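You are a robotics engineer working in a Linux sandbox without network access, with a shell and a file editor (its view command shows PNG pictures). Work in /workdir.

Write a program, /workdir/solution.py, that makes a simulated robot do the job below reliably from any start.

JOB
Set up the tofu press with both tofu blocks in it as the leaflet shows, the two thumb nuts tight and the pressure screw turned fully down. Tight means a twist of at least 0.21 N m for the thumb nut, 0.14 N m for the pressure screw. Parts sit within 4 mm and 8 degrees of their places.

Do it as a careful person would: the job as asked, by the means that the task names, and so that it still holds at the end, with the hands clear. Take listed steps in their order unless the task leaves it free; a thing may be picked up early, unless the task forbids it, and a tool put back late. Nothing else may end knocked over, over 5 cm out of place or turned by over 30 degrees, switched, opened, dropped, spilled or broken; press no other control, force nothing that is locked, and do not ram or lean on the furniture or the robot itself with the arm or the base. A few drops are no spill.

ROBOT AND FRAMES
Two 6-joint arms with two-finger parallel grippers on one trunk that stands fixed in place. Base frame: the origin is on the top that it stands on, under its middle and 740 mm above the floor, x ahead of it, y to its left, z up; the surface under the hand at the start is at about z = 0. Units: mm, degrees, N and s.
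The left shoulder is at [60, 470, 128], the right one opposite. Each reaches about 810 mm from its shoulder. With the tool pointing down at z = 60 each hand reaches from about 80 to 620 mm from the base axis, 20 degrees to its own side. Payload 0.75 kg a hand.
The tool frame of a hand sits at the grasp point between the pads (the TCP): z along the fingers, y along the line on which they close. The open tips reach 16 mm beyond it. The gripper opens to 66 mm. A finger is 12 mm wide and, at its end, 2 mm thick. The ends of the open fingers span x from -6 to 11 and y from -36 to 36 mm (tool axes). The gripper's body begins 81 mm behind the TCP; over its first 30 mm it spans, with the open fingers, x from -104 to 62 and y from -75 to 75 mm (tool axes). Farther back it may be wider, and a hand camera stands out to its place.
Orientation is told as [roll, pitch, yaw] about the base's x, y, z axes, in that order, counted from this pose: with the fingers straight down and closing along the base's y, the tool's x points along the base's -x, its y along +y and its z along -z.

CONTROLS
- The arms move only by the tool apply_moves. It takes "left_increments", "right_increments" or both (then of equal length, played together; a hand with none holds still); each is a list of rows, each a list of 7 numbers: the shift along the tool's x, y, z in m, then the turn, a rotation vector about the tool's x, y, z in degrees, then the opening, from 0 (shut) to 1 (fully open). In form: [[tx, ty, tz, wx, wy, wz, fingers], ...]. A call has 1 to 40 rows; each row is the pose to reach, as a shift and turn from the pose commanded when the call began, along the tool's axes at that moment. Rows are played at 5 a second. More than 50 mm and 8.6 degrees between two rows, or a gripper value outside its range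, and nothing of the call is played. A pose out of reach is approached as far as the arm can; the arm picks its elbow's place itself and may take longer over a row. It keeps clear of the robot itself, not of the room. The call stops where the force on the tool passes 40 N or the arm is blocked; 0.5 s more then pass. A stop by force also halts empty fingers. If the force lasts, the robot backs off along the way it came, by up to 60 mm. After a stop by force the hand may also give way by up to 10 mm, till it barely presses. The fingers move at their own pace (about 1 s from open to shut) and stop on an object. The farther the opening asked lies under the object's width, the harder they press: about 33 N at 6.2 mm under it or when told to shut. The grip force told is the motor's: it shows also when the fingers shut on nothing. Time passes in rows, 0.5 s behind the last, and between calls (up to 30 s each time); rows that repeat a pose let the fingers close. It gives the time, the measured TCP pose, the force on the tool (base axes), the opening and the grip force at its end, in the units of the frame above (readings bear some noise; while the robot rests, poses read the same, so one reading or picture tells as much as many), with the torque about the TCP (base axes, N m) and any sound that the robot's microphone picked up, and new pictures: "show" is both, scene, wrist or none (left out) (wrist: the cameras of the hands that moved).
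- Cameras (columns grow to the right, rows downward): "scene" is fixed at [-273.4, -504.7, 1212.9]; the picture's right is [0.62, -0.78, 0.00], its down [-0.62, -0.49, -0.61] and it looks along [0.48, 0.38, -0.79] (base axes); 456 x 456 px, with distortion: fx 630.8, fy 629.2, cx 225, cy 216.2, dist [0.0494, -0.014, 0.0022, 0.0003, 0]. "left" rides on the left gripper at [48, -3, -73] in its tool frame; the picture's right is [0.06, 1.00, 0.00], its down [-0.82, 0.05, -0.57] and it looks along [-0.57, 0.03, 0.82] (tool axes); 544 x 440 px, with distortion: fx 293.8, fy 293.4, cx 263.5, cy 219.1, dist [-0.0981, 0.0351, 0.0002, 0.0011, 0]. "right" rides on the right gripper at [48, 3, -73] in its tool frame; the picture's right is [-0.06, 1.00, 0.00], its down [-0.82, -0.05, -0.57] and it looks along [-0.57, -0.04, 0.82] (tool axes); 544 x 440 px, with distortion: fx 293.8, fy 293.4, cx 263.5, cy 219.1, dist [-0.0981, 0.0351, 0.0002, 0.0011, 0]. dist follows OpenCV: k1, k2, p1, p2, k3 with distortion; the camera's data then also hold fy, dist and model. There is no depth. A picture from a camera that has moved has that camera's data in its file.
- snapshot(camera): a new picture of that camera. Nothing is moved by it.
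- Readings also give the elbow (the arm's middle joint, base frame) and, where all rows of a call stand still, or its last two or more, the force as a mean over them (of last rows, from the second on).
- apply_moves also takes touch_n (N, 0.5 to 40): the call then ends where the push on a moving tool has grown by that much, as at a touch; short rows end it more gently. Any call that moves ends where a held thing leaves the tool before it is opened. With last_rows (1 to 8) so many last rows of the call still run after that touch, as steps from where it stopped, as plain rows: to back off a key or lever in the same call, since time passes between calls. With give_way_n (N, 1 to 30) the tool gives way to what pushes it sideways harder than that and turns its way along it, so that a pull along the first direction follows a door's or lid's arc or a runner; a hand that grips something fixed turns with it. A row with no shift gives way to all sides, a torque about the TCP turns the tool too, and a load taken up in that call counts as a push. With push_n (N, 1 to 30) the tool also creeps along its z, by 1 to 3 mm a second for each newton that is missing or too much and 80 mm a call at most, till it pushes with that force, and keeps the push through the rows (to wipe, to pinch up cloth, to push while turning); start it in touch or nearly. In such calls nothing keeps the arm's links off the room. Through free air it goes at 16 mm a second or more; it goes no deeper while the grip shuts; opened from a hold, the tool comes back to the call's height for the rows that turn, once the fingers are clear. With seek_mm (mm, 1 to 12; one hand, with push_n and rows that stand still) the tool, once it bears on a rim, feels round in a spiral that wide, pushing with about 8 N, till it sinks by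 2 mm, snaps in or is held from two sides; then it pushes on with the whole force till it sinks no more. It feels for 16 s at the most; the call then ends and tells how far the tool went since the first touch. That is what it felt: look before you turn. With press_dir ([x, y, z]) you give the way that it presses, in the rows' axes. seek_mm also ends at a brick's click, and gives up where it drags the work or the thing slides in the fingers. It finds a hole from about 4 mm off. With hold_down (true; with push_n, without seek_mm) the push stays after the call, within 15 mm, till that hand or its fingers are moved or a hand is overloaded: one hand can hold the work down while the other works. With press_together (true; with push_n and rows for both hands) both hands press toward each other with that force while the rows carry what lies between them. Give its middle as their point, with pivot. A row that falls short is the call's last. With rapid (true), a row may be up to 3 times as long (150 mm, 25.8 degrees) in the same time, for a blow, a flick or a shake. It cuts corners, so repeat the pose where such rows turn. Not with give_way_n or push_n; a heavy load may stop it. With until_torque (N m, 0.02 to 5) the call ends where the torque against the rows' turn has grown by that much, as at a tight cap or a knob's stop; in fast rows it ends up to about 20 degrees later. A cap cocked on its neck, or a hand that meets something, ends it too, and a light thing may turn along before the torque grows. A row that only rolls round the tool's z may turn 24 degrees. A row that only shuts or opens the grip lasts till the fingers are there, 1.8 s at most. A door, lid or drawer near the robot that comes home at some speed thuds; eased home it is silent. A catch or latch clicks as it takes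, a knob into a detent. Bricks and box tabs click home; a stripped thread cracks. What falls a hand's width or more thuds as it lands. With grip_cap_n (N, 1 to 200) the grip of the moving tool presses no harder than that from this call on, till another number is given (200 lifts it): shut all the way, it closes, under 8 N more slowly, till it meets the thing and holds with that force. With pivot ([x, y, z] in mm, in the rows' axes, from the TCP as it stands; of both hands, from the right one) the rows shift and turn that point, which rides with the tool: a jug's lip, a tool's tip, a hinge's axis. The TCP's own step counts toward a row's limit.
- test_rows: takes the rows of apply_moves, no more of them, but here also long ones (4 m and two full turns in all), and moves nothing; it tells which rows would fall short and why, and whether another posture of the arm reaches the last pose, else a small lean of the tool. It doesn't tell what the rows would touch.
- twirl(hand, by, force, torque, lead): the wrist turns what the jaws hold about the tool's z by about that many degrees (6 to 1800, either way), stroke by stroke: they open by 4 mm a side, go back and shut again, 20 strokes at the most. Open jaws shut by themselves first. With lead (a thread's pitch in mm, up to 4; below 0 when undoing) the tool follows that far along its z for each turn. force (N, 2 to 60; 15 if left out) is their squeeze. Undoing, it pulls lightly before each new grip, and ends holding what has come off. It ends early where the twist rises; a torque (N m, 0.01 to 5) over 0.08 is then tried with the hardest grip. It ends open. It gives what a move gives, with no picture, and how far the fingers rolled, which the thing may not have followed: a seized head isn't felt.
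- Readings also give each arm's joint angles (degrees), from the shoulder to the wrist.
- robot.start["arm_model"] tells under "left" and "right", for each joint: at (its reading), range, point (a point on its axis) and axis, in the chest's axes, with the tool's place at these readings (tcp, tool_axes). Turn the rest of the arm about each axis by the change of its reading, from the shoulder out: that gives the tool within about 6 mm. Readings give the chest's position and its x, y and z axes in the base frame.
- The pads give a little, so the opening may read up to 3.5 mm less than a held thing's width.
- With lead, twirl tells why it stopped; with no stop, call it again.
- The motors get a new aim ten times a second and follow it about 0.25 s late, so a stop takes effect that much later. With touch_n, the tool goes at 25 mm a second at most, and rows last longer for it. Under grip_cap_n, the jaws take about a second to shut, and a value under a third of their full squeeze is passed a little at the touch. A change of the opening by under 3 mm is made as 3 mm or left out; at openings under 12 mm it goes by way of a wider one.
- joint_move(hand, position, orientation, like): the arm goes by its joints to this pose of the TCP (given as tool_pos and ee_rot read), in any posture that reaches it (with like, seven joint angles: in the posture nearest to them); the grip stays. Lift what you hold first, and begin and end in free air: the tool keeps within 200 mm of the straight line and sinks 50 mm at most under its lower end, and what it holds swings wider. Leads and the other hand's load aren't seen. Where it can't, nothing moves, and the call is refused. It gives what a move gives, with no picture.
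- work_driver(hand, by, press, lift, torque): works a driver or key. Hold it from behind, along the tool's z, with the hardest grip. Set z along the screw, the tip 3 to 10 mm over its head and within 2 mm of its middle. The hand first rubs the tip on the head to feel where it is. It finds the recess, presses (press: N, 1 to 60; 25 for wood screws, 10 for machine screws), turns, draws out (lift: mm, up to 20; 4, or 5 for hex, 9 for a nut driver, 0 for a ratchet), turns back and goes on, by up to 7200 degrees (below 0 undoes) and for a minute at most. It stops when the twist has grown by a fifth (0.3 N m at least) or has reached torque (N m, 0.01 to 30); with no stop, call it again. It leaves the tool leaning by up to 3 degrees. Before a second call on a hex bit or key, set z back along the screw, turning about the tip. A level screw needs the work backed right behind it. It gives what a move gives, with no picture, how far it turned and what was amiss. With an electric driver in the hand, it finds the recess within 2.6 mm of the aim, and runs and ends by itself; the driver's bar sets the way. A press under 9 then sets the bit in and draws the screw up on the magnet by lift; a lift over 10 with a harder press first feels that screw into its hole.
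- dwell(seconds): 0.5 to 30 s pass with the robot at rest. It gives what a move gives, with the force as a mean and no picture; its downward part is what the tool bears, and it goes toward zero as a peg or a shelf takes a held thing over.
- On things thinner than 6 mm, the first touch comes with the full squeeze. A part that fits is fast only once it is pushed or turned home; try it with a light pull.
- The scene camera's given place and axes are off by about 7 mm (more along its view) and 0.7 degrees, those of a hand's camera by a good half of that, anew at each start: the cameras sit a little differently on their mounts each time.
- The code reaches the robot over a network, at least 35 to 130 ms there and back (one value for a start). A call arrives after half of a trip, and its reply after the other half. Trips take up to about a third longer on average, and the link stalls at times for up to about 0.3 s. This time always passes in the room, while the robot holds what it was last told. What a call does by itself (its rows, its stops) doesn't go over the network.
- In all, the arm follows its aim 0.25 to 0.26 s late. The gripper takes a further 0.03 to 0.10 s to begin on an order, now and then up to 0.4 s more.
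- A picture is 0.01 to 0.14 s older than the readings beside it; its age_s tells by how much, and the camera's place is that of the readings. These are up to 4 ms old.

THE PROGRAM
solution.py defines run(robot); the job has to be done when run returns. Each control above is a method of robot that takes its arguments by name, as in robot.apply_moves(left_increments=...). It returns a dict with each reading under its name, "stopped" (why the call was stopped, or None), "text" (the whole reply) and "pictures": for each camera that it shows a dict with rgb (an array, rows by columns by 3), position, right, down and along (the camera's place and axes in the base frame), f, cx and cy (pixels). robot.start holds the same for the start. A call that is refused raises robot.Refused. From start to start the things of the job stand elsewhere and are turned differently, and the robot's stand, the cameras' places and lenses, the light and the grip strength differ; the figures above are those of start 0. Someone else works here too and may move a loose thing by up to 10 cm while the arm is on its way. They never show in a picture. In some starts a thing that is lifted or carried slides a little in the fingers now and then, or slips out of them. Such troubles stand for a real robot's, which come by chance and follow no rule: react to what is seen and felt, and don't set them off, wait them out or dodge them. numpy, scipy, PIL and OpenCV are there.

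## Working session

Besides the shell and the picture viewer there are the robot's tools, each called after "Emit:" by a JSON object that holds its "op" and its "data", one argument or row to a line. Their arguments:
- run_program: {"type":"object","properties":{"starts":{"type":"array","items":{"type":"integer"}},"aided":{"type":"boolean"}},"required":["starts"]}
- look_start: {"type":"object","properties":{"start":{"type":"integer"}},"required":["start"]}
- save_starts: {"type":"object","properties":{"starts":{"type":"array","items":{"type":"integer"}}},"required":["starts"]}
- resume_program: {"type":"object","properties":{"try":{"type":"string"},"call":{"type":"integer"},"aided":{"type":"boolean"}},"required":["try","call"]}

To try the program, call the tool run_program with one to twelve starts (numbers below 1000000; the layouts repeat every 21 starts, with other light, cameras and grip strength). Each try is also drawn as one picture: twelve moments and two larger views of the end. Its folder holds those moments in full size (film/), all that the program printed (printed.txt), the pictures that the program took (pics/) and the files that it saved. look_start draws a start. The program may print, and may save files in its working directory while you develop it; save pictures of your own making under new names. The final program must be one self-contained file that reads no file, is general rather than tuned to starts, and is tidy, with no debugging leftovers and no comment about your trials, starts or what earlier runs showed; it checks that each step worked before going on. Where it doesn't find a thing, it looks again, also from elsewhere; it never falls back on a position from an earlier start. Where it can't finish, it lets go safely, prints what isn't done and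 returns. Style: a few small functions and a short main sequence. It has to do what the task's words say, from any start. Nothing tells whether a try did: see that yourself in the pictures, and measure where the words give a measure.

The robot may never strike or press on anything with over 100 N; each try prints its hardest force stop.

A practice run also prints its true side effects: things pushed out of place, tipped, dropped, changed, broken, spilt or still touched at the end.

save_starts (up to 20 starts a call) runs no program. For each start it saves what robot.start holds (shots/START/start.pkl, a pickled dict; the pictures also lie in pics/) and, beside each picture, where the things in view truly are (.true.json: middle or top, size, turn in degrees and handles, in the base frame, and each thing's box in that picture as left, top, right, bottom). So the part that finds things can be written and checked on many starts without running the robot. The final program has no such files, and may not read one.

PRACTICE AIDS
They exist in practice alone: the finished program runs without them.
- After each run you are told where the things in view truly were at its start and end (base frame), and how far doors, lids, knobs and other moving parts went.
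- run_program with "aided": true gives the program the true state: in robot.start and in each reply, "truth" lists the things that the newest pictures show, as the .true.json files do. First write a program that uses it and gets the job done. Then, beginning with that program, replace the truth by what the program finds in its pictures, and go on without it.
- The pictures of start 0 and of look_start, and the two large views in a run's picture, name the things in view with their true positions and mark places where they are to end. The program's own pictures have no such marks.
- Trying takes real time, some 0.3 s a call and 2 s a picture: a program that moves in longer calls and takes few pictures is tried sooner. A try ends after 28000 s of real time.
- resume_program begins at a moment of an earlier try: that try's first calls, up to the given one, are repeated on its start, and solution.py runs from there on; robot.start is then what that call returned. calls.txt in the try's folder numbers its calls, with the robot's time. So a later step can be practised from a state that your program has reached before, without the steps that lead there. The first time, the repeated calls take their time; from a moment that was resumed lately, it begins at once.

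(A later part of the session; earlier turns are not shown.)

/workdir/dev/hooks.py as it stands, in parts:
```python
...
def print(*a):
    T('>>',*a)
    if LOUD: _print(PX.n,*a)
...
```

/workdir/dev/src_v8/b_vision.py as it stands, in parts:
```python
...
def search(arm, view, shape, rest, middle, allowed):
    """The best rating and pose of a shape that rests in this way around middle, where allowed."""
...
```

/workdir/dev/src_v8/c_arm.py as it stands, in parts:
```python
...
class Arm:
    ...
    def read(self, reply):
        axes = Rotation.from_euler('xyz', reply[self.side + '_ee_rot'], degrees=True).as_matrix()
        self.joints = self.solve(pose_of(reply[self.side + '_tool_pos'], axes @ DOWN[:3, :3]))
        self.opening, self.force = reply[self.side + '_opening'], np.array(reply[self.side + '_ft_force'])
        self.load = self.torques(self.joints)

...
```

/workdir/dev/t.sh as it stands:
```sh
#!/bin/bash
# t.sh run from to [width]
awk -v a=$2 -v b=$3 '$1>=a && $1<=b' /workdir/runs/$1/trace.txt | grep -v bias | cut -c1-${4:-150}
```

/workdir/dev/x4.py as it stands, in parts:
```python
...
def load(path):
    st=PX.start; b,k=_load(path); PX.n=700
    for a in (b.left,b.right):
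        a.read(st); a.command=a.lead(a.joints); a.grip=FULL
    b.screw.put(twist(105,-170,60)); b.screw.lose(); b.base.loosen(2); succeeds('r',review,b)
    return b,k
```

```bash
cd /workdir; cat dev/o11.py; echo ------; cat dev/prof.py; echo -----; sed -n '1,/^def observe/p' src/b_vision.py
```

```text
import glob,re,os,sys
os.environ['OMP_NUM_THREADS']='1'
exec(open('/workdir/dev/prof.py').read().split("if __name__")[0])
def views(pats):
    for r in sorted(sum((glob.glob('/workdir/runs/'+p) for p in pats),[])):
        ns=sorted({int(l.split()[0]) for l in open(r+'/trace.txt') if 'search SCREW' in l})
        for n in ns:
            o=pickle.load(open(r+'/l%04d.pkl'%n,'rb'))
            s=[t for t in o['truth'] if 'screw' in t['name']] if o['truth'] else []
            k=[p for p in o['parts'] if p[0]=='pressure screw']
            if n>400 and k and o['tcp'][2,3]<240: yield os.path.basename(r),n,o,k[0][1]
class FA:
    def __init__(s,o): s.o=o
    def camera(s): return s.o['cam']
def mkview(o):
    v=View(o['pic']); v.mask_fingers(o['mount'],o['opening']); v.balance_colour(); return v
if __name__=='__main__':
  for r,n,o,p in views(sys.argv[1:]):
    v=mkview(o); mid=p[:2,3]
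    f=[search(FA(o),v,SCREW,rest,mid,lambda g:norm(g-mid,axis=1)<70).rating for rest in RESTS[SCREW]]
    print(r,n,'%3.0f'%o['tcp'][2,3],' '.join('%.2f'%x for x in f),' margin %.2f'%(max(f[:3])-f[3]),flush=True)
------
import sys,pickle,cProfile,pstats,time
src=''.join(open('/workdir/src/'+f).read() for f in sorted(__import__('os').listdir('/workdir/src')) if f.endswith('.py'))
exec(compile(src,'/tmp/sol.py','exec')); open('/tmp/sol.py','w').write(src)
class R: start=pickle.load(open('/workdir/shots/0/start.pkl','rb'))
def load(path):
    st=pickle.load(open(path,'rb')); b=Bench(R); B=b.left.belief; B.mean,B.spread=st['mean'],st['spread']
    for x,d in zip((b.left,b.right),st['arms']): vars(x).update(d)
    for p,d in zip(B.parts,st['parts']):
        vars(p).update(d)
        if isinstance(p.lost_at,list): p.lost_at=None
        if isinstance(p.carrier,str): p.carrier=getattr(b,p.carrier); p.carrier.held=p
        elif p.carrier: p.carrier=B.parts[p.carrier-1]
    return b
def snap(run,n):
    o=pickle.load(open('/workdir/runs/%s/l%04d.pkl'%(run,n),'rb')); R.snapshot=staticmethod(lambda camera:{'pictures':{camera:o['pic']}}); return o
if __name__=='__main__':
    t=time.process_time(); b=load('/workdir/runs/039_start3/ck10.pkl'); print('init',time.process_time()-t)
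    snap('039_start3',406); P=cProfile.Profile(time.process_time); P.enable()
    t=time.process_time(); print(see(b.right,b.base,b.bar,b.washers[1])); print('see',time.process_time()-t)
    P.disable(); pstats.Stats(P).sort_stats('cumtime').print_stats(16)
    b=load('/workdir/runs/039_start3/ck6.pkl'); snap('039_start3',267); v=b.right.look()
    P=cProfile.Profile(time.process_time); P.enable()
    for p in b.stock[b.right]:
        t=time.process_time(); spot(b.right,v,p,(350,-270),.72); print(p.name,p.known,round(time.process_time()-t,1))
    P.disable(); pstats.Stats(P).sort_stats('cumtime').print_stats(14)
-----

# ---------------------------------------------------------------- pictures

TIP, FINGER_TINT = 16.6, (.09, 0, -.18)
FINGER = np.array([[13.8, 16, -15.4], [7.4, 1.9, 16.6], [7.4, 0, 16.6],
                   [-2.4, -.1, 16.6], [-17.8, 4.2, -25.4]])


class View:
    """One picture of a wrist camera; poses are counted in the camera's axes."""

    def __init__(self, picture):
        self.image = (picture['rgb'].astype(np.float32) / 255) ** 2.2
        self.logs = np.log(cv2.GaussianBlur(picture['rgb'].astype(np.float32), (0, 0), .8) + 12)
        self.focal = np.array([picture['f'], picture.get('fy', picture['f'])])
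        self.centre = np.array([picture['cx'], picture['cy']])
        self.lens = picture['dist']
        self.free = np.pad(np.ones(np.subtract(self.image.shape[:2], 8), np.uint8), 4)
        self.maps = {}

    def pixels(self, points):
        depth = np.maximum(points[..., 2], 1e-3)
        x, y = points[..., 0] / depth, points[..., 1] / depth
        r = np.minimum(x * x + y * y, 4)
        k1, k2, p1, p2, k3 = self.lens
        scale = 1 + r * (k1 + r * (k2 + r * k3)) + 2 * (p1 * y + p2 * x)
        return np.stack([x * scale + p2 * r, y * scale + p1 * r], -1) * self.focal + self.centre

    def cells(self, points):
        pixels = np.clip(self.pixels(points) + .5, 0, np.subtract(self.free.shape[::-1], 1))
        return pixels[..., 1].astype(int), pixels[..., 0].astype(int)

    def mask_fingers(self, mount, opening):
        corners = np.r_[[FINGER[0] + [0, 70, 0]], FINGER, [1.6 * FINGER[4] - .6 * FINGER[3]]]
        outline = np.concatenate([np.linspace(a, b, 6) for a, b in zip(corners, corners[1:])])
        for side in (1, -1):
            pixels = self.pixels(apply(inv(mount), (outline + [0, opening / 2, 0]) * [1, side, 1]))
            pixels = np.r_[pixels, [[pixels[-1, 0], 2000], [pixels[0, 0], 2000]]].astype(np.int32)
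            cv2.fillPoly(self.free, [pixels], 0)
            cv2.polylines(self.free, [pixels], True, 0, 7)

    def balance_colour(self):
        """Takes out the cast that the masked fingers show."""
        red, green, blue = np.median(self.logs[self.free == 0], 0)
        self.logs -= np.clip(.8 * (np.array([red, green, blue]) - green - FINGER_TINT), -.1, .1)

    def edges_within(self, reach):
        if reach not in self.maps:
            disc = cv2.getStructuringElement(cv2.MORPH_ELLIPSE, (2 * reach + 1,) * 2)
            self.maps[reach] = (np.array([cv2.dilate(one, disc) for one in self.edges_within(0)])
                                if reach else self.edges())
        return self.maps[reach]

    def edges(self):
        """For sixteen directions, how surely such an edge runs through each pixel."""
        mean = self.logs.mean(2, keepdims=True)
        vivid = mean + 2.5 * (self.logs - mean)
        gx, gy = (cv2.Sobel(vivid, -1, *order, scale=1 / 8) for order in ((1, 0), (0, 1)))
        ways = 1j * gx - gy
        doubled, rising = (ways ** 2).mean(2), ways.mean(2)
        sure = self.free / (abs(doubled) + .025 ** 2) / (abs(doubled) + 1e-9)
        turns = np.exp(-1j * np.pi / 8 * np.arange(16)).astype(np.complex64)
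        return np.uint8([255 * sure * np.maximum((doubled * turn ** 2).real, 0) ** 2
                         * ((rising * turn).real > 0) for turn in turns])

    def brightness(self, points):
        return np.median(self.logs[..., 1][self.cells(points)], 1)

    def likeness(self, colour, points, unseen=0.):
        """How well the picture has this colour at each row of points, 0 to 1."""
        cells = self.cells(points)
        red, green, blue = np.moveaxis(self.logs[cells], -1, 0)
        off = (np.stack([green, red - green, blue - green], -1) - colour[0]) / colour[1]
        free = self.free[cells]
        return ((free / (1 + (off ** 2).sum(-1) / 6)).sum(1) + .75 * unseen) / (free.sum(1) + .75)

    def rate(self, sight, poses, reach, samples=150):
        """How well edges and colour fit the sight at each of these poses, 0 to 1."""
        thinned = slice(None, None, len(sight.points) // samples + 1)
        points = apply(poses, sight.points[thinned])
        ahead = sight.tangents[thinned] @ poses[:, :3, :3].swapaxes(1, 2)
        way = ahead[..., :2] * points[..., 2:] - points[..., :2] * ahead[..., 2:]
        bins = np.rint(np.arctan2(way[..., 1], way[..., 0]) * 8 / np.pi).astype(int)
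        cells, maps = self.cells(points), self.edges_within(reach)
        edges = np.maximum(maps[(bins % 16, *cells)], maps[((bins + 8) % 16, *cells)] * sight.doubts[thinned])
        free = self.free[cells]
        count = .85 * free.sum(1) + .15 * free.shape[1] + 1
        likeness = self.likeness(sight.colour, apply(poses, sight.spots), .6)
        return .7 * (edges * free).sum(1) / 255 / count + .3 * likeness

    def polish(self, shape, pose, spread, covers=()):
        """The best rating and pose near this pose; spread is a covariance of the search."""
        root = np.linalg.cholesky(spread + 1e-6 * np.eye(6)).T
        scale, best = self.focal[0] / norm(pose[:3, 3]), np.zeros(6)
        blur = np.sqrt(np.trace(spread[:3, :3])) * scale / 3
        for width in (1, .5, .25, .15, .08):
            steps = best + RANDOM.normal(size=(300, 6)) * width * (np.arange(300) > 0)[:, None]
            sight = shape.seen_from(pose @ twist(*best @ root), covers)
            ratings = self.rate(sight, pose @ twists(steps @ root), int(min(blur * width, 6)))
            best = steps[(ratings - .003 * (steps ** 2).sum(1)).argmax()]
        pose = pose @ twist(*best @ root)
        return self.rate(shape.seen_from(pose, covers), pose[None], 1 + int(1.6 * shape.blur * scale))[0], pose

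    def edge_offsets(self, pixels, normals, doubts, reach):
        """Distance along each normal to the nearest clear edge, and that edge's contrast."""
        steps = np.arange(-reach - 1, reach + 1.01, .5)
        line = pixels[:, None] + steps[:, None] * normals[:, None]
        profile = sum(cv2.remap(self.image, np.float32(line + k * normals[:, None, ::-1] * [1, -1]),
                                None, cv2.INTER_CUBIC, borderMode=cv2.BORDER_REPLICATE)
                      for k in (-1, 0, 1))
        change = profile[:, 2:] - profile[:, :-2]
        slope = norm(change, axis=2) * np.where(change.sum(2) > 0, 1, doubts[:, None] ** 2)
        before, peak, after, steps = slope[:, :-2], slope[:, 1:-1], slope[:, 2:], steps[2:-2]
        contrast = peak / (norm(profile[:, 2:-2], axis=2) + .1) * ((peak >= before) & (peak > after))
        best = (np.sqrt(contrast) * np.exp(-(steps / reach) ** 2)).argmax(1)
        before, peak, after, contrast = (a[np.arange(len(best)), best]
                                         for a in (before, peak, after, contrast))
        fine = (before - after) / np.minimum(before - 2 * peak + after, -1e-9)
        return steps[best] + np.clip(fine, -1, 1) / 4, contrast

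    def fit(self, edges, blur, pose, expected, spread, reaches=(4, 3, 3, 3)):
        """Draws edges (points, tangents, doubts) onto those of the picture, starting at pose.

        Gives the pose, the edges' information matrix and gradient there, and the share that fits.
        """
        (points, tangents, doubts), stiffness = edges, inv(spread)
        noise = np.hypot(.3, blur * self.focal[0] / apply(pose, points)[:, 2])
        for reach in reaches:
            pixels = self.pixels(apply(pose, points))
            normals = unit(self.pixels(apply(pose, points + .1 * tangents)) - pixels)[:, ::-1] * [1, -1]
            offsets, contrast = self.edge_offsets(pixels, normals, doubts, reach)
            moved = self.pixels(apply(pose @ twists(.01 * np.eye(6)), points))
            slopes = ((moved - pixels) * normals).sum(-1).T / .01
            clear = np.minimum(contrast / .08, 1) ** 2
            step, pull = np.zeros(6), stiffness @ between(pose, expected)
            for width in np.linspace(reach / 2, 0, 5):
                weights = clear / (1 + ((offsets - slopes @ step) / (noise + width)) ** 2)
                weighted = slopes.T * weights / noise ** 2 / (1 + weights.sum() / 20)
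                step = np.linalg.solve(weighted @ slopes + stiffness, weighted @ offsets + pull)
            pose, offsets = pose @ twist(*step), offsets - slopes @ step
        return pose, weighted @ slopes, weighted @ offsets, np.mean(clear * (abs(offsets) < noise + .7))

    def find_mount(self, given, opening):
        """The camera's true place on the hand, from the outline of the open fingers."""
        pieces = [(np.linspace(.92 * FINGER[a] + .08 * FINGER[b], FINGER[b], 10), FINGER[b] - FINGER[a])
                  for a, b in ((1, 0), (3, 4))]
        pieces.append((np.linspace(FINGER[2], FINGER[3], 7)[1:-1], FINGER[3] - FINGER[2]))
        points = np.concatenate([line for line, _ in pieces]) + [0, opening / 2, 0]
        tangents = unit(np.concatenate([0 * line + way for line, way in pieces]))
        points, tangents = (np.r_[a, a * [1, -1, 1]] for a in (points, tangents))
        shifts = np.array(list(product(range(-10, 11), range(-10, 11), range(-20, 21, 2))))
        placed = apply(inv(given), points) + shifts[:, None]
        outward = np.cross(placed.mean(0), tangents @ given[:3, :3])
        outward *= np.repeat([1, -1, -1, -1, 1, 1], [10, 10, 5] * 2)[:, None]
        inner, outer = (self.logs.mean(2)[self.cells(placed + s * .8 * unit(outward))] for s in (-1, 1))
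        best = shifts[abs(np.clip(outer - inner, -.5, .5).sum(1)).argmax()]
        spread = np.diag(np.repeat([5., .2], 3) ** 2)
        edges = points, tangents, np.ones(len(points))
        return inv(self.fit(edges, .05, twist(*best) @ inv(given), inv(given), spread, (6, 3, 2))[0])


# ---------------------------------------------------------------- what is known

Match = namedtuple('Match', 'share rating points fit plain', defaults=[0])
Find = namedtuple('Find', 'rating pose rest')


class Belief:
    """A Kalman filter over the small errors of the arms and of the parts' poses."""

    def __init__(self):
        self.mean, self.spread, self.parts = np.zeros(0), np.zeros((0, 0)), []

    def add(self, sigmas):
        index = len(self.mean) + np.arange(len(sigmas))
        self.mean, self.spread = np.pad(self.mean, (0, len(index))), np.pad(self.spread, (0, len(index)))
        self.forget(index, sigmas)
        return index

    def forget(self, index, sigmas, keep=0.):
        self.mean[index] *= keep
        self.spread[index] *= keep
        self.spread[:, index] *= keep
        self.spread[index, index] += (1 - keep ** 2) * np.square(sigmas)

    def slopes(self, function, mean, index):
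        """A pose as a function of the errors, and its Jacobian."""
        pose, jacobian = function(mean), np.zeros((6, len(mean)))
        for k in index:
            jacobian[:, k] = between(pose, function(mean + .01 * (np.arange(len(mean)) == k))) / .01
        return pose, jacobian

    def update(self, function, index, measured, information, gradient):
        mean = self.mean
        for _ in range(3):
            pose, jacobian = self.slopes(function, mean, index)
            gain = self.spread @ jacobian.T @ inv(np.eye(6) + information @ jacobian @ self.spread @ jacobian.T)
            off = between(measured, pose) + jacobian @ (self.mean - mean)
            mean = self.mean + gain @ (gradient - information @ off)
        spread = self.spread - gain @ information @ jacobian @ self.spread
        self.mean, self.spread = mean, (spread + spread.T) / 2


class Part:
    """A thing of the job: lying somewhere, held by an arm, or set on another part."""

    def __init__(self, belief, name, shape):
        self.belief, self.name, self.shape = belief, name, shape
        self.index, self.anchor, self.carrier = belief.add(np.ones(6)), None, None
        self.lost_at, self.taken_with, self.missed_with = None, None, []
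        belief.parts.append(self)

    def put(self, anchor, sigmas=None, carrier=None, slack=LYING):
        """Takes anchor as the pose on the carrier; slack is how it may shift there by mishap."""
        self.anchor, self.carrier, self.slack = anchor, carrier, np.array(slack, float)
        self.pivot = twist(z=TIP - 4) if isinstance(carrier, Arm) else twist(*anchor[:3, 3])
        self.belief.forget(self.index, self.slack if sigmas is None else sigmas)

    @property
    def known(self):
        return self.anchor is not None and (not isinstance(self.carrier, Part) or self.carrier.known)

    def lose(self):
        self.lost_at, self.anchor, self.carrier = self.pose(), None, None

    def loosen(self, share):
        self.belief.spread[self.index, self.index] += (share * self.slack) ** 2

    def indices(self):
        return np.r_[self.index, self.carrier.indices()] if isinstance(self.carrier, Part) else self.index

    def local(self, mean=None):
        errors = (self.belief.mean if mean is None else mean)[self.index]
        return self.pivot @ twist(*errors) @ inv(self.pivot) @ self.anchor

    def pose(self, mean=None):
        return self.carrier.pose(mean) @ self.local(mean) if self.carrier else self.local(mean)

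    def look(self):
        squeezed = self.shape is TOFU and isinstance(self.carrier, Arm)
        return tofu_shape(round(self.carrier.opening)) if squeezed else self.shape


def observe(arm, view, part):
```

```bash
cd /workdir; dev/t.sh 062_start233 378 391 170; python3 - <<'E'
import pickle
for n in (191,207,228,233,237,296,391):
    o=pickle.load(open('/workdir/runs/062_start233/l%04d.pkl'%n,'rb'))
    print(n,[{k:v for k,v in t.items() if k not in('box',)} for t in o['truth'] if 'tofu b' in t['name'] or 'mold' in t['name'] or 'plate' in t['name']])
E
grep -n "MOLD = \|^TOFU\|def tofu_shape\|^PLATE" -A8 src/a_geometry.py | head -60
```

```text
378 apply r [244.3 -10.2 122.2] F [-0.5 -0.2  0.8] M 0.08 op 24.1 33.2 
378    glide True [-0.1  0.9  2.6] [-0.1 -0.1 -0.3]
378 >> lowered pressing plate 20 [ 0.1 -0.9 17.4] [-0.1 -0.1  0.3]
379    obs base 0.7620088148688222 r0.76 s0.93/185 shift [ 0.  0. -0. -0. -0.  0.] at [243.6 -13.8   0.1]
379    obs mold 0.7512835403059575 r0.75 s0.79/151 r0.75 s0.86/153 shift [ 0.  0. -0. -0. -0. -0.] at [244.5 -13.7  27.1]
379    obs pressing plate 0.7187679128292315 r0.72 s0.88/98 r0.72 s0.89/98 shift [-0.  0. -0.  0.  0. -0.] at [245.  -14.5  92.4]
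380 apply r [243.7  -8.9 118.1] F [1.2 2.9 2.9] M -0.11 op 24.1 33.2 
381 apply r [244.1  -9.2 116.2] F [-0.2 -1.3  1.1] M 0.08 op 24.1 32.9 
382 apply r [243.9  -8.8 113.9] F [0.8 0.3 2.7] M 0.08 op 24.1 33.0 
383 apply r [244.3  -8.7 112.2] F [-0.3  0.1  4. ] M 0.03 op 24.1 32.7 
383    glide True [-0.2 -0.9  0.3] [-0.1  0.1 -0.3]
383 >> lowered pressing plate 8 [0.2 0.9 7.7] [ 0.1 -0.1  0.3]
384 apply r [244.4  -9.1 107.3] F [0.8 4.4 4.8] M -0.05 op 24.1 33.1 
385 apply r [244.3  -9.6 105. ] F [-0.1  0.1  4.6] M -0.07 op 24.1 32.9 
385    glide True [-0.3  0.  -0.5] [-0.3  0.1  0. ]
385 >> lowered pressing plate 0.0 [ 0.3 -0.   0.5] [ 0.1 -0.3 -0. ]
386    obs pressing plate 0.7050089863720627 r0.71 s0.76/84 r0.70 s0.87/83 shift [-0. -0. -0.  0. -0.  0.] at [245.3 -13.5  75.5]
387 apply r [243.9 -10.8 103.8] F [0.  0.3 2.3] M -0.07 op 35.2 0.2 
388 apply r [243.9 -10.9 103.6] F [0.4 0.6 3.2] M -0.09 op 35.2 0.4 
389 apply r [243.3 -12.2 144.4] F [-0.4  0.  -3.6] M 0.01 op 35.2 0.1 
390 apply r [243.7 -12.2 146.2] F [-1.2 -1.7 -4. ] M -0.08 op 66.0 0.1 
391    obs base 0.7705670166497066 r0.77 s0.88/269 r0.74 s0.87/268 shift [-0.  -0.2  0.   0.  -0.   0. ] at [243.6 -13.6   0.1]
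391    obs mold 0.7640104779998685 r0.76 s0.67/230 r0.75 s0.70/230 r0.76 s0.82/228 shift [ 0.2  0.6 -0.2  0.1 -0.  -0. ] at [244.3 -14.1  26.9]
391    obs pressing plate 0.7917388716999855 r0.64 s0.58/134 r0.61 s0.59/131 r0.79 s0.88/130 shift [-0.4  0.7  8.2 -0.6  8.9 -0.1] at [244.8 -14.4  83.1]
391 >> off pressing plate [-0.4  0.7  8.2 -0.6  8.9 -0.1]
391 >> pressing plate: the pressing plate does not sit right
191 [{'name': 'tofu mold', 'centre': [244.0, -12.0, 57.0], 'size': [114.0, 70.0, 62.0], 'yaw': 178.0, 'tilt': 0, 'foot_top_z': [26.0, 88.0]}, {'name': 'tofu block', 'centre': [218.0, -11.0, 54.0], 'size': [49.0, 55.0, 40.0], 'yaw': -2.0, 'tilt': 0, 'foot_top_z': [34.0, 74.0]}, {'name': 'tofu block', 'centre': [269.0, -13.0, 112.0], 'size': [49.0, 55.0, 40.0], 'yaw': 179.0, 'tilt': 1, 'foot_top_z': [91.0, 132.0]}, {'name': 'pressing plate', 'centre': [258.0, -239.0, 19.0], 'size': [102.0, 58.0, 30.0], 'yaw': -93.0, 'tilt': 0, 'foot_top_z': [4.0, 34.0]}]
207 [{'name': 'tofu mold', 'centre': [243.0, -12.0, 57.0], 'size': [114.0, 70.0, 62.0], 'yaw': 179.0, 'tilt': 0, 'foot_top_z': [26.0, 88.0]}, {'name': 'tofu block', 'centre': [218.0, -11.0, 54.0], 'size': [49.0, 55.0, 40.0], 'yaw': -1.0, 'tilt': 0, 'foot_top_z': [34.0, 74.0]}, {'name': 'tofu block', 'centre': [270.0, -15.0, 63.0], 'size': [49.0, 55.0, 40.0], 'yaw': 179.0, 'tilt': 1, 'foot_top_z': [42.0, 83.0]}, {'name': 'pressing plate', 'centre': [258.0, -239.0, 19.0], 'size': [102.0, 58.0, 30.0], 'yaw': -93.0, 'tilt': 0, 'foot_top_z': [4.0, 34.0]}]
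228 [{'name': 'tofu mold', 'centre': [241.0, -12.0, 57.0], 'size': [114.0, 70.0, 62.0], 'yaw': 179.0, 'tilt': 0, 'foot_top_z': [26.0, 88.0]}, {'name': 'tofu block', 'centre': [213.0, -11.0, 53.0], 'size': [49.0, 55.0, 40.0], 'yaw': -1.0, 'tilt': 1, 'foot_top_z': [33.0, 74.0]}, {'name': 'tofu block', 'centre': [262.0, -16.0, 67.0], 'size': [49.0, 55.0, 40.0], 'yaw': 171.0, 'tilt': 69, 'foot_top_z': [35.0, 99.0]}, {'name': 'pressing plate', 'centre': [258.0, -239.0, 19.0], 'size': [102.0, 58.0, 30.0], 'yaw': -93.0, 'tilt': 0, 'foot_top_z': [4.0, 34.0]}]
233 [{'name': 'tofu mold', 'centre': [241.0, -10.0, 57.0], 'size': [114.0, 70.0, 62.0], 'yaw': 179.0, 'tilt': 0, 'foot_top_z': [26.0, 88.0]}, {'name': 'tofu block', 'centre': [213.0, -9.0, 54.0], 'size': [49.0, 55.0, 40.0], 'yaw': -1.0, 'tilt': 0, 'foot_top_z': [34.0, 74.0]}, {'name': 'tofu block', 'centre': [266.0, -13.0, 58.0], 'size': [49.0, 55.0, 40.0], 'yaw': 176.0, 'tilt': 90, 'foot_top_z': [34.0, 83.0]}, {'name': 'pressing plate', 'centre': [258.0, -239.0, 19.0], 'size': [102.0, 58.0, 30.0], 'yaw': -93.0, 'tilt': 0, 'foot_top_z': [4.0, 34.0]}]
237 [{'name': 'tofu mold', 'centre': [241.0, -10.0, 57.0], 'size': [114.0, 70.0, 62.0], 'yaw': 179.0, 'tilt': 0, 'foot_top_z': [26.0, 88.0]}, {'name': 'tofu block', 'centre': [213.0, -9.0, 54.0], 'size': [49.0, 55.0, 40.0], 'yaw': -1.0, 'tilt': 0, 'foot_top_z': [34.0, 74.0]}, {'name': 'tofu block', 'centre': [266.0, -13.0, 58.0], 'size': [49.0, 55.0, 40.0], 'yaw': 176.0, 'tilt': 90, 'foot_top_z': [34.0, 83.0]}, {'name': 'pressing plate', 'centre': [258.0, -239.0, 19.0], 'size': [102.0, 58.0, 30.0], 'yaw': -93.0, 'tilt': 0, 'foot_top_z': [4.0, 34.0]}]
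296 [{'name': 'tofu mold', 'centre': [248.0, -16.0, 57.0], 'size': [114.0, 70.0, 62.0], 'yaw': 179.0, 'tilt': 0, 'foot_top_z': [26.0, 88.0]}, {'name': 'tofu block', 'centre': [220.0, -15.0, 54.0], 'size': [49.0, 55.0, 40.0], 'yaw': -1.0, 'tilt': 0, 'foot_top_z': [34.0, 74.0]}, {'name': 'tofu block', 'centre': [272.0, -19.0, 58.0], 'size': [49.0, 55.0, 40.0], 'yaw': -21.0, 'tilt': 90, 'foot_top_z': [34.0, 83.0]}, {'name': 'pressing plate', 'centre': [245.0, -17.0, 97.0], 'size': [102.0, 58.0, 30.0], 'yaw': -1.0, 'tilt': 9, 'foot_top_z': [74.0, 119.0]}]
391 [{'name': 'tofu mold', 'centre': [246.0, -14.0, 57.0], 'size': [114.0, 70.0, 62.0], 'yaw': 179.0, 'tilt': 0, 'foot_top_z': [26.0, 88.0]}, {'name': 'tofu block', 'centre': [219.0, -13.0, 54.0], 'size': [49.0, 55.0, 40.0], 'yaw': -1.0, 'tilt': 0, 'foot_top_z': [34.0, 74.0]}, {'name': 'tofu block', 'centre': [271.0, -17.0, 58.0], 'size': [49.0, 55.0, 40.0], 'yaw': -180.0, 'tilt': 90, 'foot_top_z': [34.0, 83.0]}, {'name': 'pressing plate', 'centre': [244.0, -15.0, 97.0], 'size': [102.0, 58.0, 30.0], 'yaw': -1.0, 'tilt': 9, 'foot_top_z': [74.0, 119.0]}]
175:MOLD = Shape(
176-    [Prism(rect(105, 61), 0, MOLD_FLOOR)] + walls(114, 70, 4.5, 0, 22) + walls(114, 70, 4.5, 22, 62)[:2]
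177-    + [Prism(rect(length, 4.5, x, s * 32.75), 22, 62)
178-       for s in (1, -1) for x, length in ((0, 28), (45.25, 14.5), (-45.25, 14.5))],
179-    [Rim(rect(104.8, 60.8), MOLD_FLOOR, 1)], colour=[[4.94, -.2, -.23], [.3, .07, .1]])
180:PLATE = Shape([Prism(rect(101, 57.5), .3, 9.6), Prism(ring(25.1), 9.6, 29.6)],
181-              colour=[[5.22, .17, -.31], [.25, .04, .07]], blur=.25)
182-BAR = Shape([Prism(rect(216.2, 32), 0, 16.2)],
183-            [Rim(ring(9.6, POST), 16.2, -1), Rim(ring(9.6, -POST), 16.2, -1), Rim(ring(20.2), 16.4),
184-             Rim(ring(13.2), 16.4, -1)], colour=[[4.76, .23, -.28], [.25, .08, .13]])
185-WASHER = Shape([Prism(ring(24), 0, 4, 1)], [Rim(ring(8.8), 4, -1)],
186-               colour=[[5.4, .03, -.07], [.25, .04, .06]])
187-NUT = Shape([Prism(ring(30.3, corners=12), 5, 16), Prism(ring(15), 0, 5)], [Rim(ring(8.8), 16)],
188-            colour=[[5., .21, -.9], [.35, .11, .35]])
--
198:def tofu_shape(width):
199-    return Shape([Prism(rect(43.7, width - 5.3), 2.5, 37.7, 1)],
200-                 colour=[[5.5, .03, -.1], [.2, .04, .06]], rounding=2.5, blur=.3)
201-
202-
203:TOFU = tofu_shape(55)
204-
205-# A way to lie on the bench: the pose, its turns about the vertical, how uncertain it is, for a dark
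206-# thing the diameter of a circle around it that is brighter, and a credit for edges that can't show.
207-LYING = (4, 4, 1.5, .3, .3, 5)
208-Rest = namedtuple('Rest', 'pose turns slack halo credit', defaults=[range(0, 180, 6), LYING, 0, 0])
209-RESTS = {
210-    BASE: [Rest(twist(), slack=(4, 4, .2, .1, .1, 4))],
211-    WASHER: [Rest(twist(z=13), [0]), Rest(twist(z=3), [0])],
```

```bash
cd /workdir; python3 - <<'E'
import re,glob,numpy as np,collections
st=collections.defaultdict(list)
for f in sorted(glob.glob('runs/0[4-6]*/trace.txt')):
    if int(f[5:8])<45: continue
    L=open(f).read().split('\n')
    for i,l in enumerate(L):
        m=re.search(r'>> lowered (.*) (0\.0|4|7|10) \[',l)
        if m:
            for k in L[i+1:i+4]:
                if ' obs '+m.group(1) in k:
                    s=np.array(re.search(r'shift \[([^\]]*)\]',k).group(1).split(),float)
                    ok=k.split(m.group(1))[1].split()[0] not in('0','False')
                    st[m.group(1)].append((f[5:18],k.split()[0],ok,s)); break
            else: st[m.group(1)].append((f[5:18],l.split()[0],False,np.zeros(6)))
for k,v in st.items():
    print(k,len(v),'unseen',sum(not x[2] for x in v),'tilt>6',[(x[0],x[1],x[3].tolist()) for x in v if np.hypot(*x[3][3:5])>6 or x[3][2]>4][:8])
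E
dev/t.sh 062_start244 165 260 170 | grep -v "apply\|test" | head -80
```

```text
drip pan 83 unseen 10 tilt>6 [('046_start96/t', '100', [1.8, -1.2, 0.3, -5.7, -3.8, -0.5])]
mold 83 unseen 10 tilt>6 []
pressing plate 86 unseen 9 tilt>6 []
cross bar 77 unseen 9 tilt>6 []
washer 154 unseen 19 tilt>6 [('052_start142/', '370', [-0.7, -0.1, 0.9, -0.4, 7.7, -0.1]), ('054_start192/', '320', [-0.6, -0.1, 0.7, 0.3, 8.0, -0.1])]
pressure screw 73 unseen 0 tilt>6 []
tofu block 121 unseen 0 tilt>6 [('051_start133/', '218', [-2.8, -0.3, 23.5, 1.0, -1.9, 0.2]), ('051_start133/', '247', [-0.3, 4.2, 5.3, 8.1, -6.3, 1.2]), ('053_start149/', '203', [2.8, -0.1, 0.2, -0.4, -7.1, 2.2]), ('054_start192/', '196', [-10.0, 0.0, -4.7, 0.4, 13.6, 0.3]), ('054_start199/', '201', [-0.3, 2.9, 0.4, 6.2, -5.6, 0.7]), ('062_start233/', '207', [-3.6, 1.8, 26.4, 1.3, 0.2, -0.5]), ('062_start233/', '228', [-17.2, -0.6, -3.2, -0.2, 13.0, 0.7]), ('062_start237/', '205', [2.3, -0.4, -0.2, 0.2, -7.3, -0.2])]
168    glide True [ 0.2 -0.2  0.3] [-0.1 -0.   0. ]
168 >> lowered tofu block 10 [-0.2  0.2  9.7] [-0.1  0.  -0. ]
169    obs tofu block 0.7549602544039016 r0.75 s0.81/27 r0.72 s0.75/40 shift [ 0.  -0.  -0.  -0.1 -0.   0. ] at [211.1 -19.9  44. ]
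174    obs base 0.7913813612605991 r0.79 s0.87/210 r0.79 s0.88/210 shift [-0.1 -0.  -0.  -0.  -0.  -0. ] at [237.6 -19.1  -0.7]
174    obs mold 0.8546887416479017 r0.85 s0.88/379 r0.83 s0.89/380 shift [-0.   0.   0.1 -0.   0.  -0. ] at [237.3 -20.3  26.2]
174    obs tofu block 0.8217876955214267 r0.82 s0.95/38 shift [ 0.2 -0.2 -0.3  0.   0.  -0. ] at [211.2 -19.9  34. ]
174 >> off tofu block [ 0.2 -0.2 -0.3  0.   0.  -0. ]
174 >> == step 4 second tofu block
177    obs tofu block 0.8789999985385628 r0.88 s1.00/66 shift [ 0.1  0.2  0.4 -0.   0.   0.1] at [415.3 248.    4.6]
179    obs tofu block 0.8275546618169219 r0.83 s1.00/66 shift [ 0. -0. -0. -0. -0.  0.] at [415.3 248.    4.6]
185    glide True [-0.7  0.2  1. ] [-0.2  0.1  0.3]
188 >> second tofu block: the left arm was stopped: stopped in row 5 (left hand): the held thing left the tool; the commanded pose is now the measured one
195    obs base 0.7786398472966323 r0.78 s0.81/427 r0.76 s0.80/429 shift [-0.5 -1.  -0.  -0.  -0.   0. ] at [237.1 -20.4  -0.7]
196    obs mold 0.8564970801139193 r0.86 s0.89/392 r0.85 s0.90/392 shift [-0.  -0.  -0.  -0.1 -0.   0. ] at [236.8 -21.6  26.1]
198    search TOFU 0.82 [410.9 252.1   4.4]
198    obs tofu block 0.8236510746408374 r0.82 s0.95/66 shift [-0.1 -0.7 -0.8  0.  -0.1 -2.6] at [411.3 251.6   3.6]
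201    obs tofu block 0.86123163093397 r0.86 s1.00/66 shift [ 0.1  0.8  1.1 -0.   0.1 -0.1] at [410.8 252.2   4.7]
203    obs tofu block 0.8391358316880573 r0.84 s1.00/66 shift [ 0.1  0.1  0.1  0.   0.1 -0. ] at [410.8 252.4   4.8]
209    glide True [ 0.5 -0.6 -0.5] [ 0.   0.6 -0.1]
212 >> second tofu block: the left arm was stopped: stopped in row 5 (left hand): the held thing left the tool; the commanded pose is now the measured one
219    obs base 0.7762812750164255 r0.78 s0.82/413 r0.76 s0.81/409 shift [ 0.   0.2 -0.   0.  -0.   0. ] at [237.2 -20.   -0.7]
220    obs mold 0.8526968770133312 r0.85 s0.90/392 r0.84 s0.89/392 shift [-0.  -0.  -0.  -0.1 -0.  -0. ] at [236.9 -21.1  26.1]
222    search TOFU 0.85 [410.7 252.5   4.4]
222    obs tofu block 0.848089484347149 r0.85 s0.97/66 shift [-0.1 -0.5 -1.   0.  -0.1 -1. ] at [411.  252.1   3.4]
225    obs tofu block 0.8472263081757331 r0.85 s1.00/66 shift [ 0.5  0.9  1.1 -0.   0.   0.2] at [410.6 253.1   4.5]
227    obs tofu block 0.8577246708024754 r0.86 s1.00/66 shift [ 0.  -0.3  0.1 -0.   0.   0. ] at [410.9 252.9   4.6]
233    glide True [ 0.2 -0.2  0.3] [0.1 0.  0.1]
236 >> second tofu block: the left arm was stopped: stopped in row 5 (left hand): the held thing left the tool; the commanded pose is now the measured one
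243    obs base 0.7601536513393874 r0.76 s0.80/427 r0.76 s0.81/428 shift [-0.4 -0.3 -0.  -0.  -0.   0. ] at [236.9 -20.2  -0.8]
244    obs mold 0.8538631107808989 r0.85 s0.91/393 shift [-0. -0. -0. -0. -0. -0.] at [236.6 -21.3  26.1]
246    search TOFU 0.82 [403.6 255.7   3.8]
246    obs tofu block 0.8217626624192171 r0.82 s0.89/66 r0.84 s0.90/66 shift [ 0.1 -0.9 -0.5  0.1 -0.   0.9] at [404.3 255.1   3.2]
249    obs tofu block 0.869372530859974 r0.87 s1.00/66 shift [ 0.1  0.8  1.  -0.   0.   0.1] at [403.9 255.7   4.2]
251    obs tofu block 0.8220654563360509 r0.82 s0.99/66 shift [ 0.1 -0.1  0.2  0.  -0.   0.1] at [404.  255.7   4.4]
257    glide True [-0.3  0.   1.1] [ 0.1 -0.2  0. ]
```

```bash
cd /workdir; dev/t.sh 062_start244 184 189 200;  dev/t.sh 062_start244 209 213 200; dev/t.sh 062_start244 233 237 200; dev/t.sh 062_start244 257 266 200; echo; grep -h "tofu block: " runs/0[4-6]*/trace.txt | cut -d' ' -f2- | cut -c1-110 | sort | uniq -c; grep -c "tofu block: .*left the tool" runs/0[4-6]*/trace.txt | grep -v ":0"
```

```text
184 apply l [410.8 251.5  52.8] F [ 0.3 -0.3  2.5] M -0.03 op 65.5 0.1 
185 apply l [411.2 251.5  47.7] F [ 0.9 -0.6  1.5] M -0.08 op 65.5 0.0 
185    glide True [-0.7  0.2  1. ] [-0.2  0.1  0.3]
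186 apply l [411.  252.1  47.6] F [-1.6  0.5  2.7] M 0.02 op 49.8 2.4 {'grip_cap_n': 3.3}
187 apply l [411.  252.1  47.6] F [-1.3  0.6  2.4] M 0.02 op 49.5 2.3 
188 apply l [411.5 252.   89.8] F [-0.8 -0.2 -3.1] M 0.0 op 36.0 0.0  stopped in row 5 (left hand): the held thing left the tool; the commanded pose is now the measured one
188 >> second tofu block: the left arm was stopped: stopped in row 5 (left hand): the held thing left the tool; the commanded pose is now the measured one
189 apply l [409.8 252.5 132.2] F [-1.2 -1.  -2.4] M 0.03 op 8.0 0.1 
209 apply l [405.1 256.5  49.4] F [ 0.8 -0.2  2.1] M -0.05 op 65.5 0.1 
209    glide True [ 0.5 -0.6 -0.5] [ 0.   0.6 -0.1]
210 apply l [404.7 256.4  46.8] F [-1.   0.5 -0.1] M -0.06 op 49.8 2.9 {'grip_cap_n': 3.3}
211 apply l [404.7 256.6  46.8] F [-0.8  0.3  2.4] M -0.04 op 49.8 1.6 
212 apply l [406.1 256.5  87.5] F [ 1.8 -0.3 -1.8] M 0.03 op 41.5 0.0  stopped in row 5 (left hand): the held thing left the tool; the commanded pose is now the measured one
212 >> second tofu block: the left arm was stopped: stopped in row 5 (left hand): the held thing left the tool; the commanded pose is now the measured one
213 apply l [404.5 257.3 131.1] F [ 1.9 -1.4 -1.4] M 0.02 op 14.5 0.1 
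233 apply l [405.9 256.8  48.5] F [ 0.2 -0.1  2.8] M -0.04 op 65.8 0.1 
233    glide True [ 0.2 -0.2  0.3] [0.1 0.  0.1]
234 apply l [403.9 257.   46.7] F [-1.9  1.9  0.5] M -0.07 op 50.0 2.7 {'grip_cap_n': 3.3}
235 apply l [403.8 257.   46.7] F [-2.3  1.6  0.8] M -0.06 op 49.8 2.4 
236 apply l [404.9 256.   88.4] F [ 0.1 -1.2 -2.2] M 0.06 op 36.2 0.0  stopped in row 5 (left hand): the held thing left the tool; the commanded pose is now the measured one
236 >> second tofu block: the left arm was stopped: stopped in row 5 (left hand): the held thing left the tool; the commanded pose is now the measured one
237 apply l [403.4 257.4 131.6] F [ 1.1 -0.2 -1.7] M -0.04 op 8.2 0.0 
257 apply l [399.2 259.4  47.7] F [ 1.3 -0.2  1.6] M 0.01 op 66.0 0.1 
257    glide True [-0.3  0.   1.1] [ 0.1 -0.2  0. ]
258 apply l [398.5 259.3  47. ] F [0.  0.  3.8] M 0.01 op 49.2 3.6 {'grip_cap_n': 3.3}
259 apply l [398.6 259.3  47. ] F [-0.2  0.8  3.7] M 0.06 op 49.0 2.6 
260 apply l [399.  259.8  86.8] F [-0.1  0.1 -4.5] M -0.08 op 48.8 2.7 
261    obs tofu block 0.7662503188888479 r0.77 s0.85/51 r0.77 s0.85/51 shift [ 0.   0.1 -0.1  0.1 -0.   0.2] at [403.9 256.9  44.8]
262 test left hand would fall short: row 4, 5 (row 4: joint 6 at its end (1 is at the shoulder); short by 22.0 mm and 71.0 degrees; another posture of the arm reaches the last pose)
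263 test every row is in reach
264 apply l [260.5 -17.8 170.7] F [-4.3 10.3 -3.5] M 0.07 op 48.8 2.3 
265    obs base 0.679609874941526 r0.68 s0.90/82 shift [ 1.7  0.6 -0.  -0.  -0.   0. ] at [238.5 -19.5  -0.8]
265    obs mold 0.5274482187241094 r0.53 s0.63/96 r0.55 s0.85/88 r0.55 s0.64/95 r0.58 s0.80/94 shift [ 0.  -0.  -0.1 -0.   0.   0. ] at [237.2 -20.7  26. ]
265    obs tofu block 0.6522823519190376 r0.65 s0.61/51 r0.77 s0.94/52 shift [-0.  0. -0.  0. -0. -0.] at [261.4 -21.7 128.4]
266 apply l [262.3 -17.5 153.3] F [ 3.5 -9.   1.2] M -0.01 op 48.8 2.1 

      4 >> first tofu block: the fingers could not get round the tofu block
      1 >> first tofu block: the fingers shut to 66 mm on the tofu block
      1 >> first tofu block: the left arm was stopped: stopped in row 1 (left hand): the held thing left the tool; the
      1 >> first tofu block: the left arm was stopped: stopped in row 15 (left hand): the held thing left the tool; th
      1 >> first tofu block: the left arm was stopped: stopped in row 2 (left hand): the held thing left the tool; the
      1 >> first tofu block: the left arm was stopped: stopped in row 5 (left hand): the held thing left the tool; the
      3 >> first tofu block: the left arm was stopped: stopped in row 6 (left hand): the held thing left the tool; the
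      6 >> first tofu block: the tofu block is no longer there
      8 >> second tofu block: the fingers could not get round the tofu block
      2 >> second tofu block: the fingers shut to 41 mm on the tofu block
      1 >> second tofu block: the fingers shut to 42 mm on the tofu block
      2 >> second tofu block: the fingers shut to 43 mm on the tofu block
      1 >> second tofu block: the fingers shut to 62 mm on the tofu block
      2 >> second tofu block: the fingers shut to 63 mm on the tofu block
      3 >> second tofu block: the fingers shut to 64 mm on the tofu block
      1 >> second tofu block: the fingers shut to 66 mm on the tofu block
      1 >> second tofu block: the left arm was stopped: stopped in row 14 (left hand): the held thing left the tool; t
      1 >> second tofu block: the left arm was stopped: stopped in row 16 (left hand): the held thing left the tool; t
      6 >> second tofu block: the left arm was stopped: stopped in row 5 (left hand): the held thing left the tool; th
      3 >> second tofu block: the left arm was stopped: stopped in row 6 (left hand): the held thing left the tool; th
      4 >> second tofu block: the tofu block does not sit right
      3 >> second tofu block: the tofu block is no longer there
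      1 >> second tofu block: the tofu block is not seen in the fingers
runs/043_start10/trace.txt:1
runs/043_start2/trace.txt:1
runs/043_start6/trace.txt:1
runs/045_start94/trace.txt:1
runs/046_start101/trace.txt:1
runs/048_start114/trace.txt:1
runs/051_start127/trace.txt:1
runs/051_start130/trace.txt:1
runs/051_start137/trace.txt:1
runs/052_start138/trace.txt:1
runs/052_start149/trace.txt:1
runs/052_start153/trace.txt:1
runs/057_start202/trace.txt:1
runs/062_start237/trace.txt:1
runs/062_start242/trace.txt:1
runs/062_start244/trace.txt:3
```

```bash
cd /workdir; python3 - <<'E'
import re,glob,numpy as np,collections
rows=[]
for f in sorted(glob.glob('runs/0[0-6]*/trace.txt')):
    L=open(f).read().split('\n')
    for i,l in enumerate(L):
        m=re.search(r"'grip_cap_n': ([\d.]+)",l)
        if m and float(m.group(1))<10:
            k=re.search(r'op ([\d.]+) ([\d.]+)',L[i+1])
            if not k: continue
            slip=any('left the tool' in x for x in L[i+2:i+4])
            later=any('left the tool' in x for x in L[i+4:i+14])
            rows.append((float(m.group(1)),float(k.group(1)),float(k.group(2)),slip,later and not slip,f[5:18]))
print(collections.Counter(r[0] for r in rows))
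R=[r for r in rows if r[0]==3.3 and 44<r[1]<54]
for lo in np.arange(46,52,.4):
    s=[r for r in R if lo<=r[1]<lo+.4]
    if s: print('%.1f'%lo,len(s),'force %.1f'%np.mean([r[2] for r in s]),'slips',sum(r[3] for r in s),'later',sum(r[4] for r in s),[r[5] for r in s if r[3] or r[4]])
for r in rows:
    if r[0]!=3.3: print(r)
E
ls dev | head -80; grep -l "grip_cap_n" dev/*.py
```

```text
Counter({3.3: 213, 6.0: 61, 3.5: 8, 4.5: 7})
46.0 14 force 4.5 slips 1 later 0 ['057_start202/']
46.4 17 force 3.9 slips 0 later 0 []
46.8 3 force 5.7 slips 0 later 0 []
47.2 5 force 3.6 slips 0 later 0 []
47.6 3 force 5.1 slips 0 later 0 []
48.0 8 force 2.9 slips 0 later 0 []
48.4 41 force 2.7 slips 1 later 0 ['046_start101/']
48.8 41 force 2.7 slips 0 later 3 ['043_start10/t', '045_start94/t', '048_start114/']
49.2 16 force 2.2 slips 2 later 0 ['062_start242/', '062_start244/']
49.6 32 force 2.1 slips 6 later 0 ['043_start6/tr', '052_start138/', '052_start153/', '062_start237/', '062_start244/', '062_start244/']
50.0 6 force 2.3 slips 0 later 1 ['052_start149/']
50.4 5 force 1.9 slips 1 later 2 ['043_start2/tr', '051_start130/', '051_start137/']
50.8 1 force 1.8 slips 1 later 0 ['051_start127/']
(4.5, 46.1, 5.6, False, False, '009_start0/tr')
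(3.5, 48.7, 3.2, False, False, '014_start0/tr')
(3.5, 60.9, 3.6, False, False, '014_start0/tr')
(3.5, 50.0, 1.9, False, False, '014_start2/tr')
(3.5, 48.7, 2.4, False, True, '016_start0/tr')
(3.5, 48.7, 2.4, False, False, '016_start0/tr')
(3.5, 64.1, 3.9, False, False, '016_start0/tr')
(3.5, 46.7, 3.9, False, False, '016_start1/tr')
(3.5, 63.1, 4.7, False, False, '016_start1/tr')
(4.5, 46.1, 5.6, False, False, '017_start0/tr')
(4.5, 46.1, 11.5, False, False, '017_start0/tr')
(4.5, 62.6, 3.9, False, False, '017_start0/tr')
(4.5, 60.6, 2.6, False, False, '017_start0/tr')
(4.5, 47.8, 3.2, False, False, '017_start1/tr')
(4.5, 48.2, 2.5, False, False, '017_start1/tr')
(6.0, 53.4, 0.7, True, False, '038_start0/tr')
(6.0, 48.7, 0.1, True, False, '038_start0/tr')
(6.0, 52.2, 0.8, False, False, '038_start0/tr')
(6.0, 49.6, 1.3, False, False, '038_start0/tr')
(6.0, 47.6, 2.9, False, False, '038_start0/tr')
(6.0, 45.8, 3.5, False, False, '038_start0/tr')
(6.0, 52.2, 0.8, True, False, '038_start0/tr')
(6.0, 52.2, 0.9, False, False, '038_start0/tr')
(6.0, 49.6, 2.6, False, False, '038_start0/tr')
(6.0, 47.6, 3.5, False, False, '038_start0/tr')
(6.0, 46.7, 3.5, False, False, '038_start0/tr')
(6.0, 52.5, 0.8, True, False, '038_start2/tr')
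(6.0, 53.0, 0.6, False, False, '038_start2/tr')
(6.0, 49.5, 3.1, False, False, '038_start2/tr')
(6.0, 47.0, 4.6, False, False, '038_start2/tr')
(6.0, 46.8, 4.2, False, False, '038_start2/tr')
(6.0, 52.5, 1.6, True, False, '038_start2/tr')
(6.0, 53.2, 1.0, False, False, '038_start2/tr')
(6.0, 49.8, 2.9, False, False, '038_start2/tr')
(6.0, 47.0, 3.8, False, False, '038_start2/tr')
(6.0, 47.0, 3.5, False, False, '038_start2/tr')
(6.0, 53.0, 0.7, False, False, '038_start3/tr')
(6.0, 47.9, 19.3, False, False, '038_start3/tr')
(6.0, 46.2, 5.3, False, False, '038_start3/tr')
(6.0, 45.6, 3.5, False, False, '038_start3/tr')
(6.0, 61.2, 4.2, False, False, '038_start3/tr')
(6.0, 61.2, 3.9, False, False, '038_start3/tr')
(6.0, 60.9, 3.2, False, False, '038_start3/tr')
(6.0, 64.9, 5.9, False, False, '038_start3/tr')
(6.0, 64.9, 5.7, False, False, '038_start3/tr')
(6.0, 64.9, 6.2, False, False, '038_start3/tr')
(6.0, 53.1, 0.6, False, False, '039_start0/tr')
(6.0, 49.6, 2.7, False, False, '039_start0/tr')
(6.0, 46.1, 4.2, False, False, '039_start0/tr')
(6.0, 46.1, 4.6, False, False, '039_start0/tr')
(6.0, 53.4, 1.9, True, False, '039_start0/tr')
(6.0, 49.3, 0.0, False, True, '039_start0/tr')
(6.0, 46.7, 3.5, False, True, '039_start0/tr')
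(6.0, 45.5, 3.4, False, True, '039_start0/tr')
(6.0, 52.8, 0.7, False, True, '039_start0/tr')
(6.0, 49.6, 2.5, True, False, '039_start0/tr')
(6.0, 45.8, 4.8, True, False, '039_start0/tr')
(6.0, 44.7, 0.1, True, False, '039_start0/tr')
(6.0, 52.8, 0.1, True, False, '039_start0/tr')
(6.0, 49.0, 1.1, True, False, '039_start0/tr')
(6.0, 44.4, 1.5, False, False, '039_start0/tr')
(6.0, 44.9, 0.0, False, False, '039_start0/tr')
(6.0, 52.7, 0.8, False, False, '039_start3/tr')
(6.0, 49.0, 2.7, False, False, '039_start3/tr')
(6.0, 46.6, 4.7, False, False, '039_start3/tr')
(6.0, 46.6, 3.8, False, False, '039_start3/tr')
(6.0, 52.7, 0.6, True, False, '039_start3/tr')
(6.0, 46.2, 20.0, True, False, '039_start3/tr')
(6.0, 44.5, 0.5, False, False, '039_start3/tr')
(6.0, 54.7, 0.1, True, False, '039_start3/tr')
(6.0, 47.9, 0.9, True, False, '039_start3/tr')
(6.0, 44.9, 0.3, False, False, '039_start3/tr')
(6.0, 53.0, 0.0, True, False, '039_start3/tr')
(6.0, 49.0, 0.0, True, False, '039_start3/tr')
(6.0, 44.5, 1.6, False, False, '039_start3/tr')
(6.0, 44.5, 1.8, False, False, '039_start3/tr')
a1.py
bears.py
build.sh
c1.py
c2.pkl
c2.py
c3.py
c4.py
cal.py
cal1.pkl
cal1.py
cal2.py
cal2_1.0.pkl
cal2_2.2.pkl
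cal3.py
cal4.py
cal5.pkl
cal5.py
cal6.py
col.pkl
core0.py
crop.py
drift.py
e0.txt
e1.py
e1.txt
e10.py
e11.py
e12.py
e2.py
e3.py
e4.py
e5.py
e5lib.py
e6.py
e7.py
e8.py
e9.py
ed.py
end.py
ev1.py
ev1.sh
final_v1.py
fing0.py
fing1.py
fk0.py
fric.py
geo.py
geo2.pkl
geo2.py
gl.py
gl2.py
held.py
hooks.py
m1.png
m2.png
m3.png
moldoff.py
mon.sh
mon.txt
mont.py
moved.py
nutc.py
o1.py
o10.py
o11.py
o2.py
o3.py
o4.py
o5.py
o6.py
o7.py
o8.py
o9.py
off.py
p1.py
p2.py
p3.py
p4.py
p5.py
dev/e12.py
dev/e5.py
dev/e6.py
dev/final_v1.py
dev/o8.py
```

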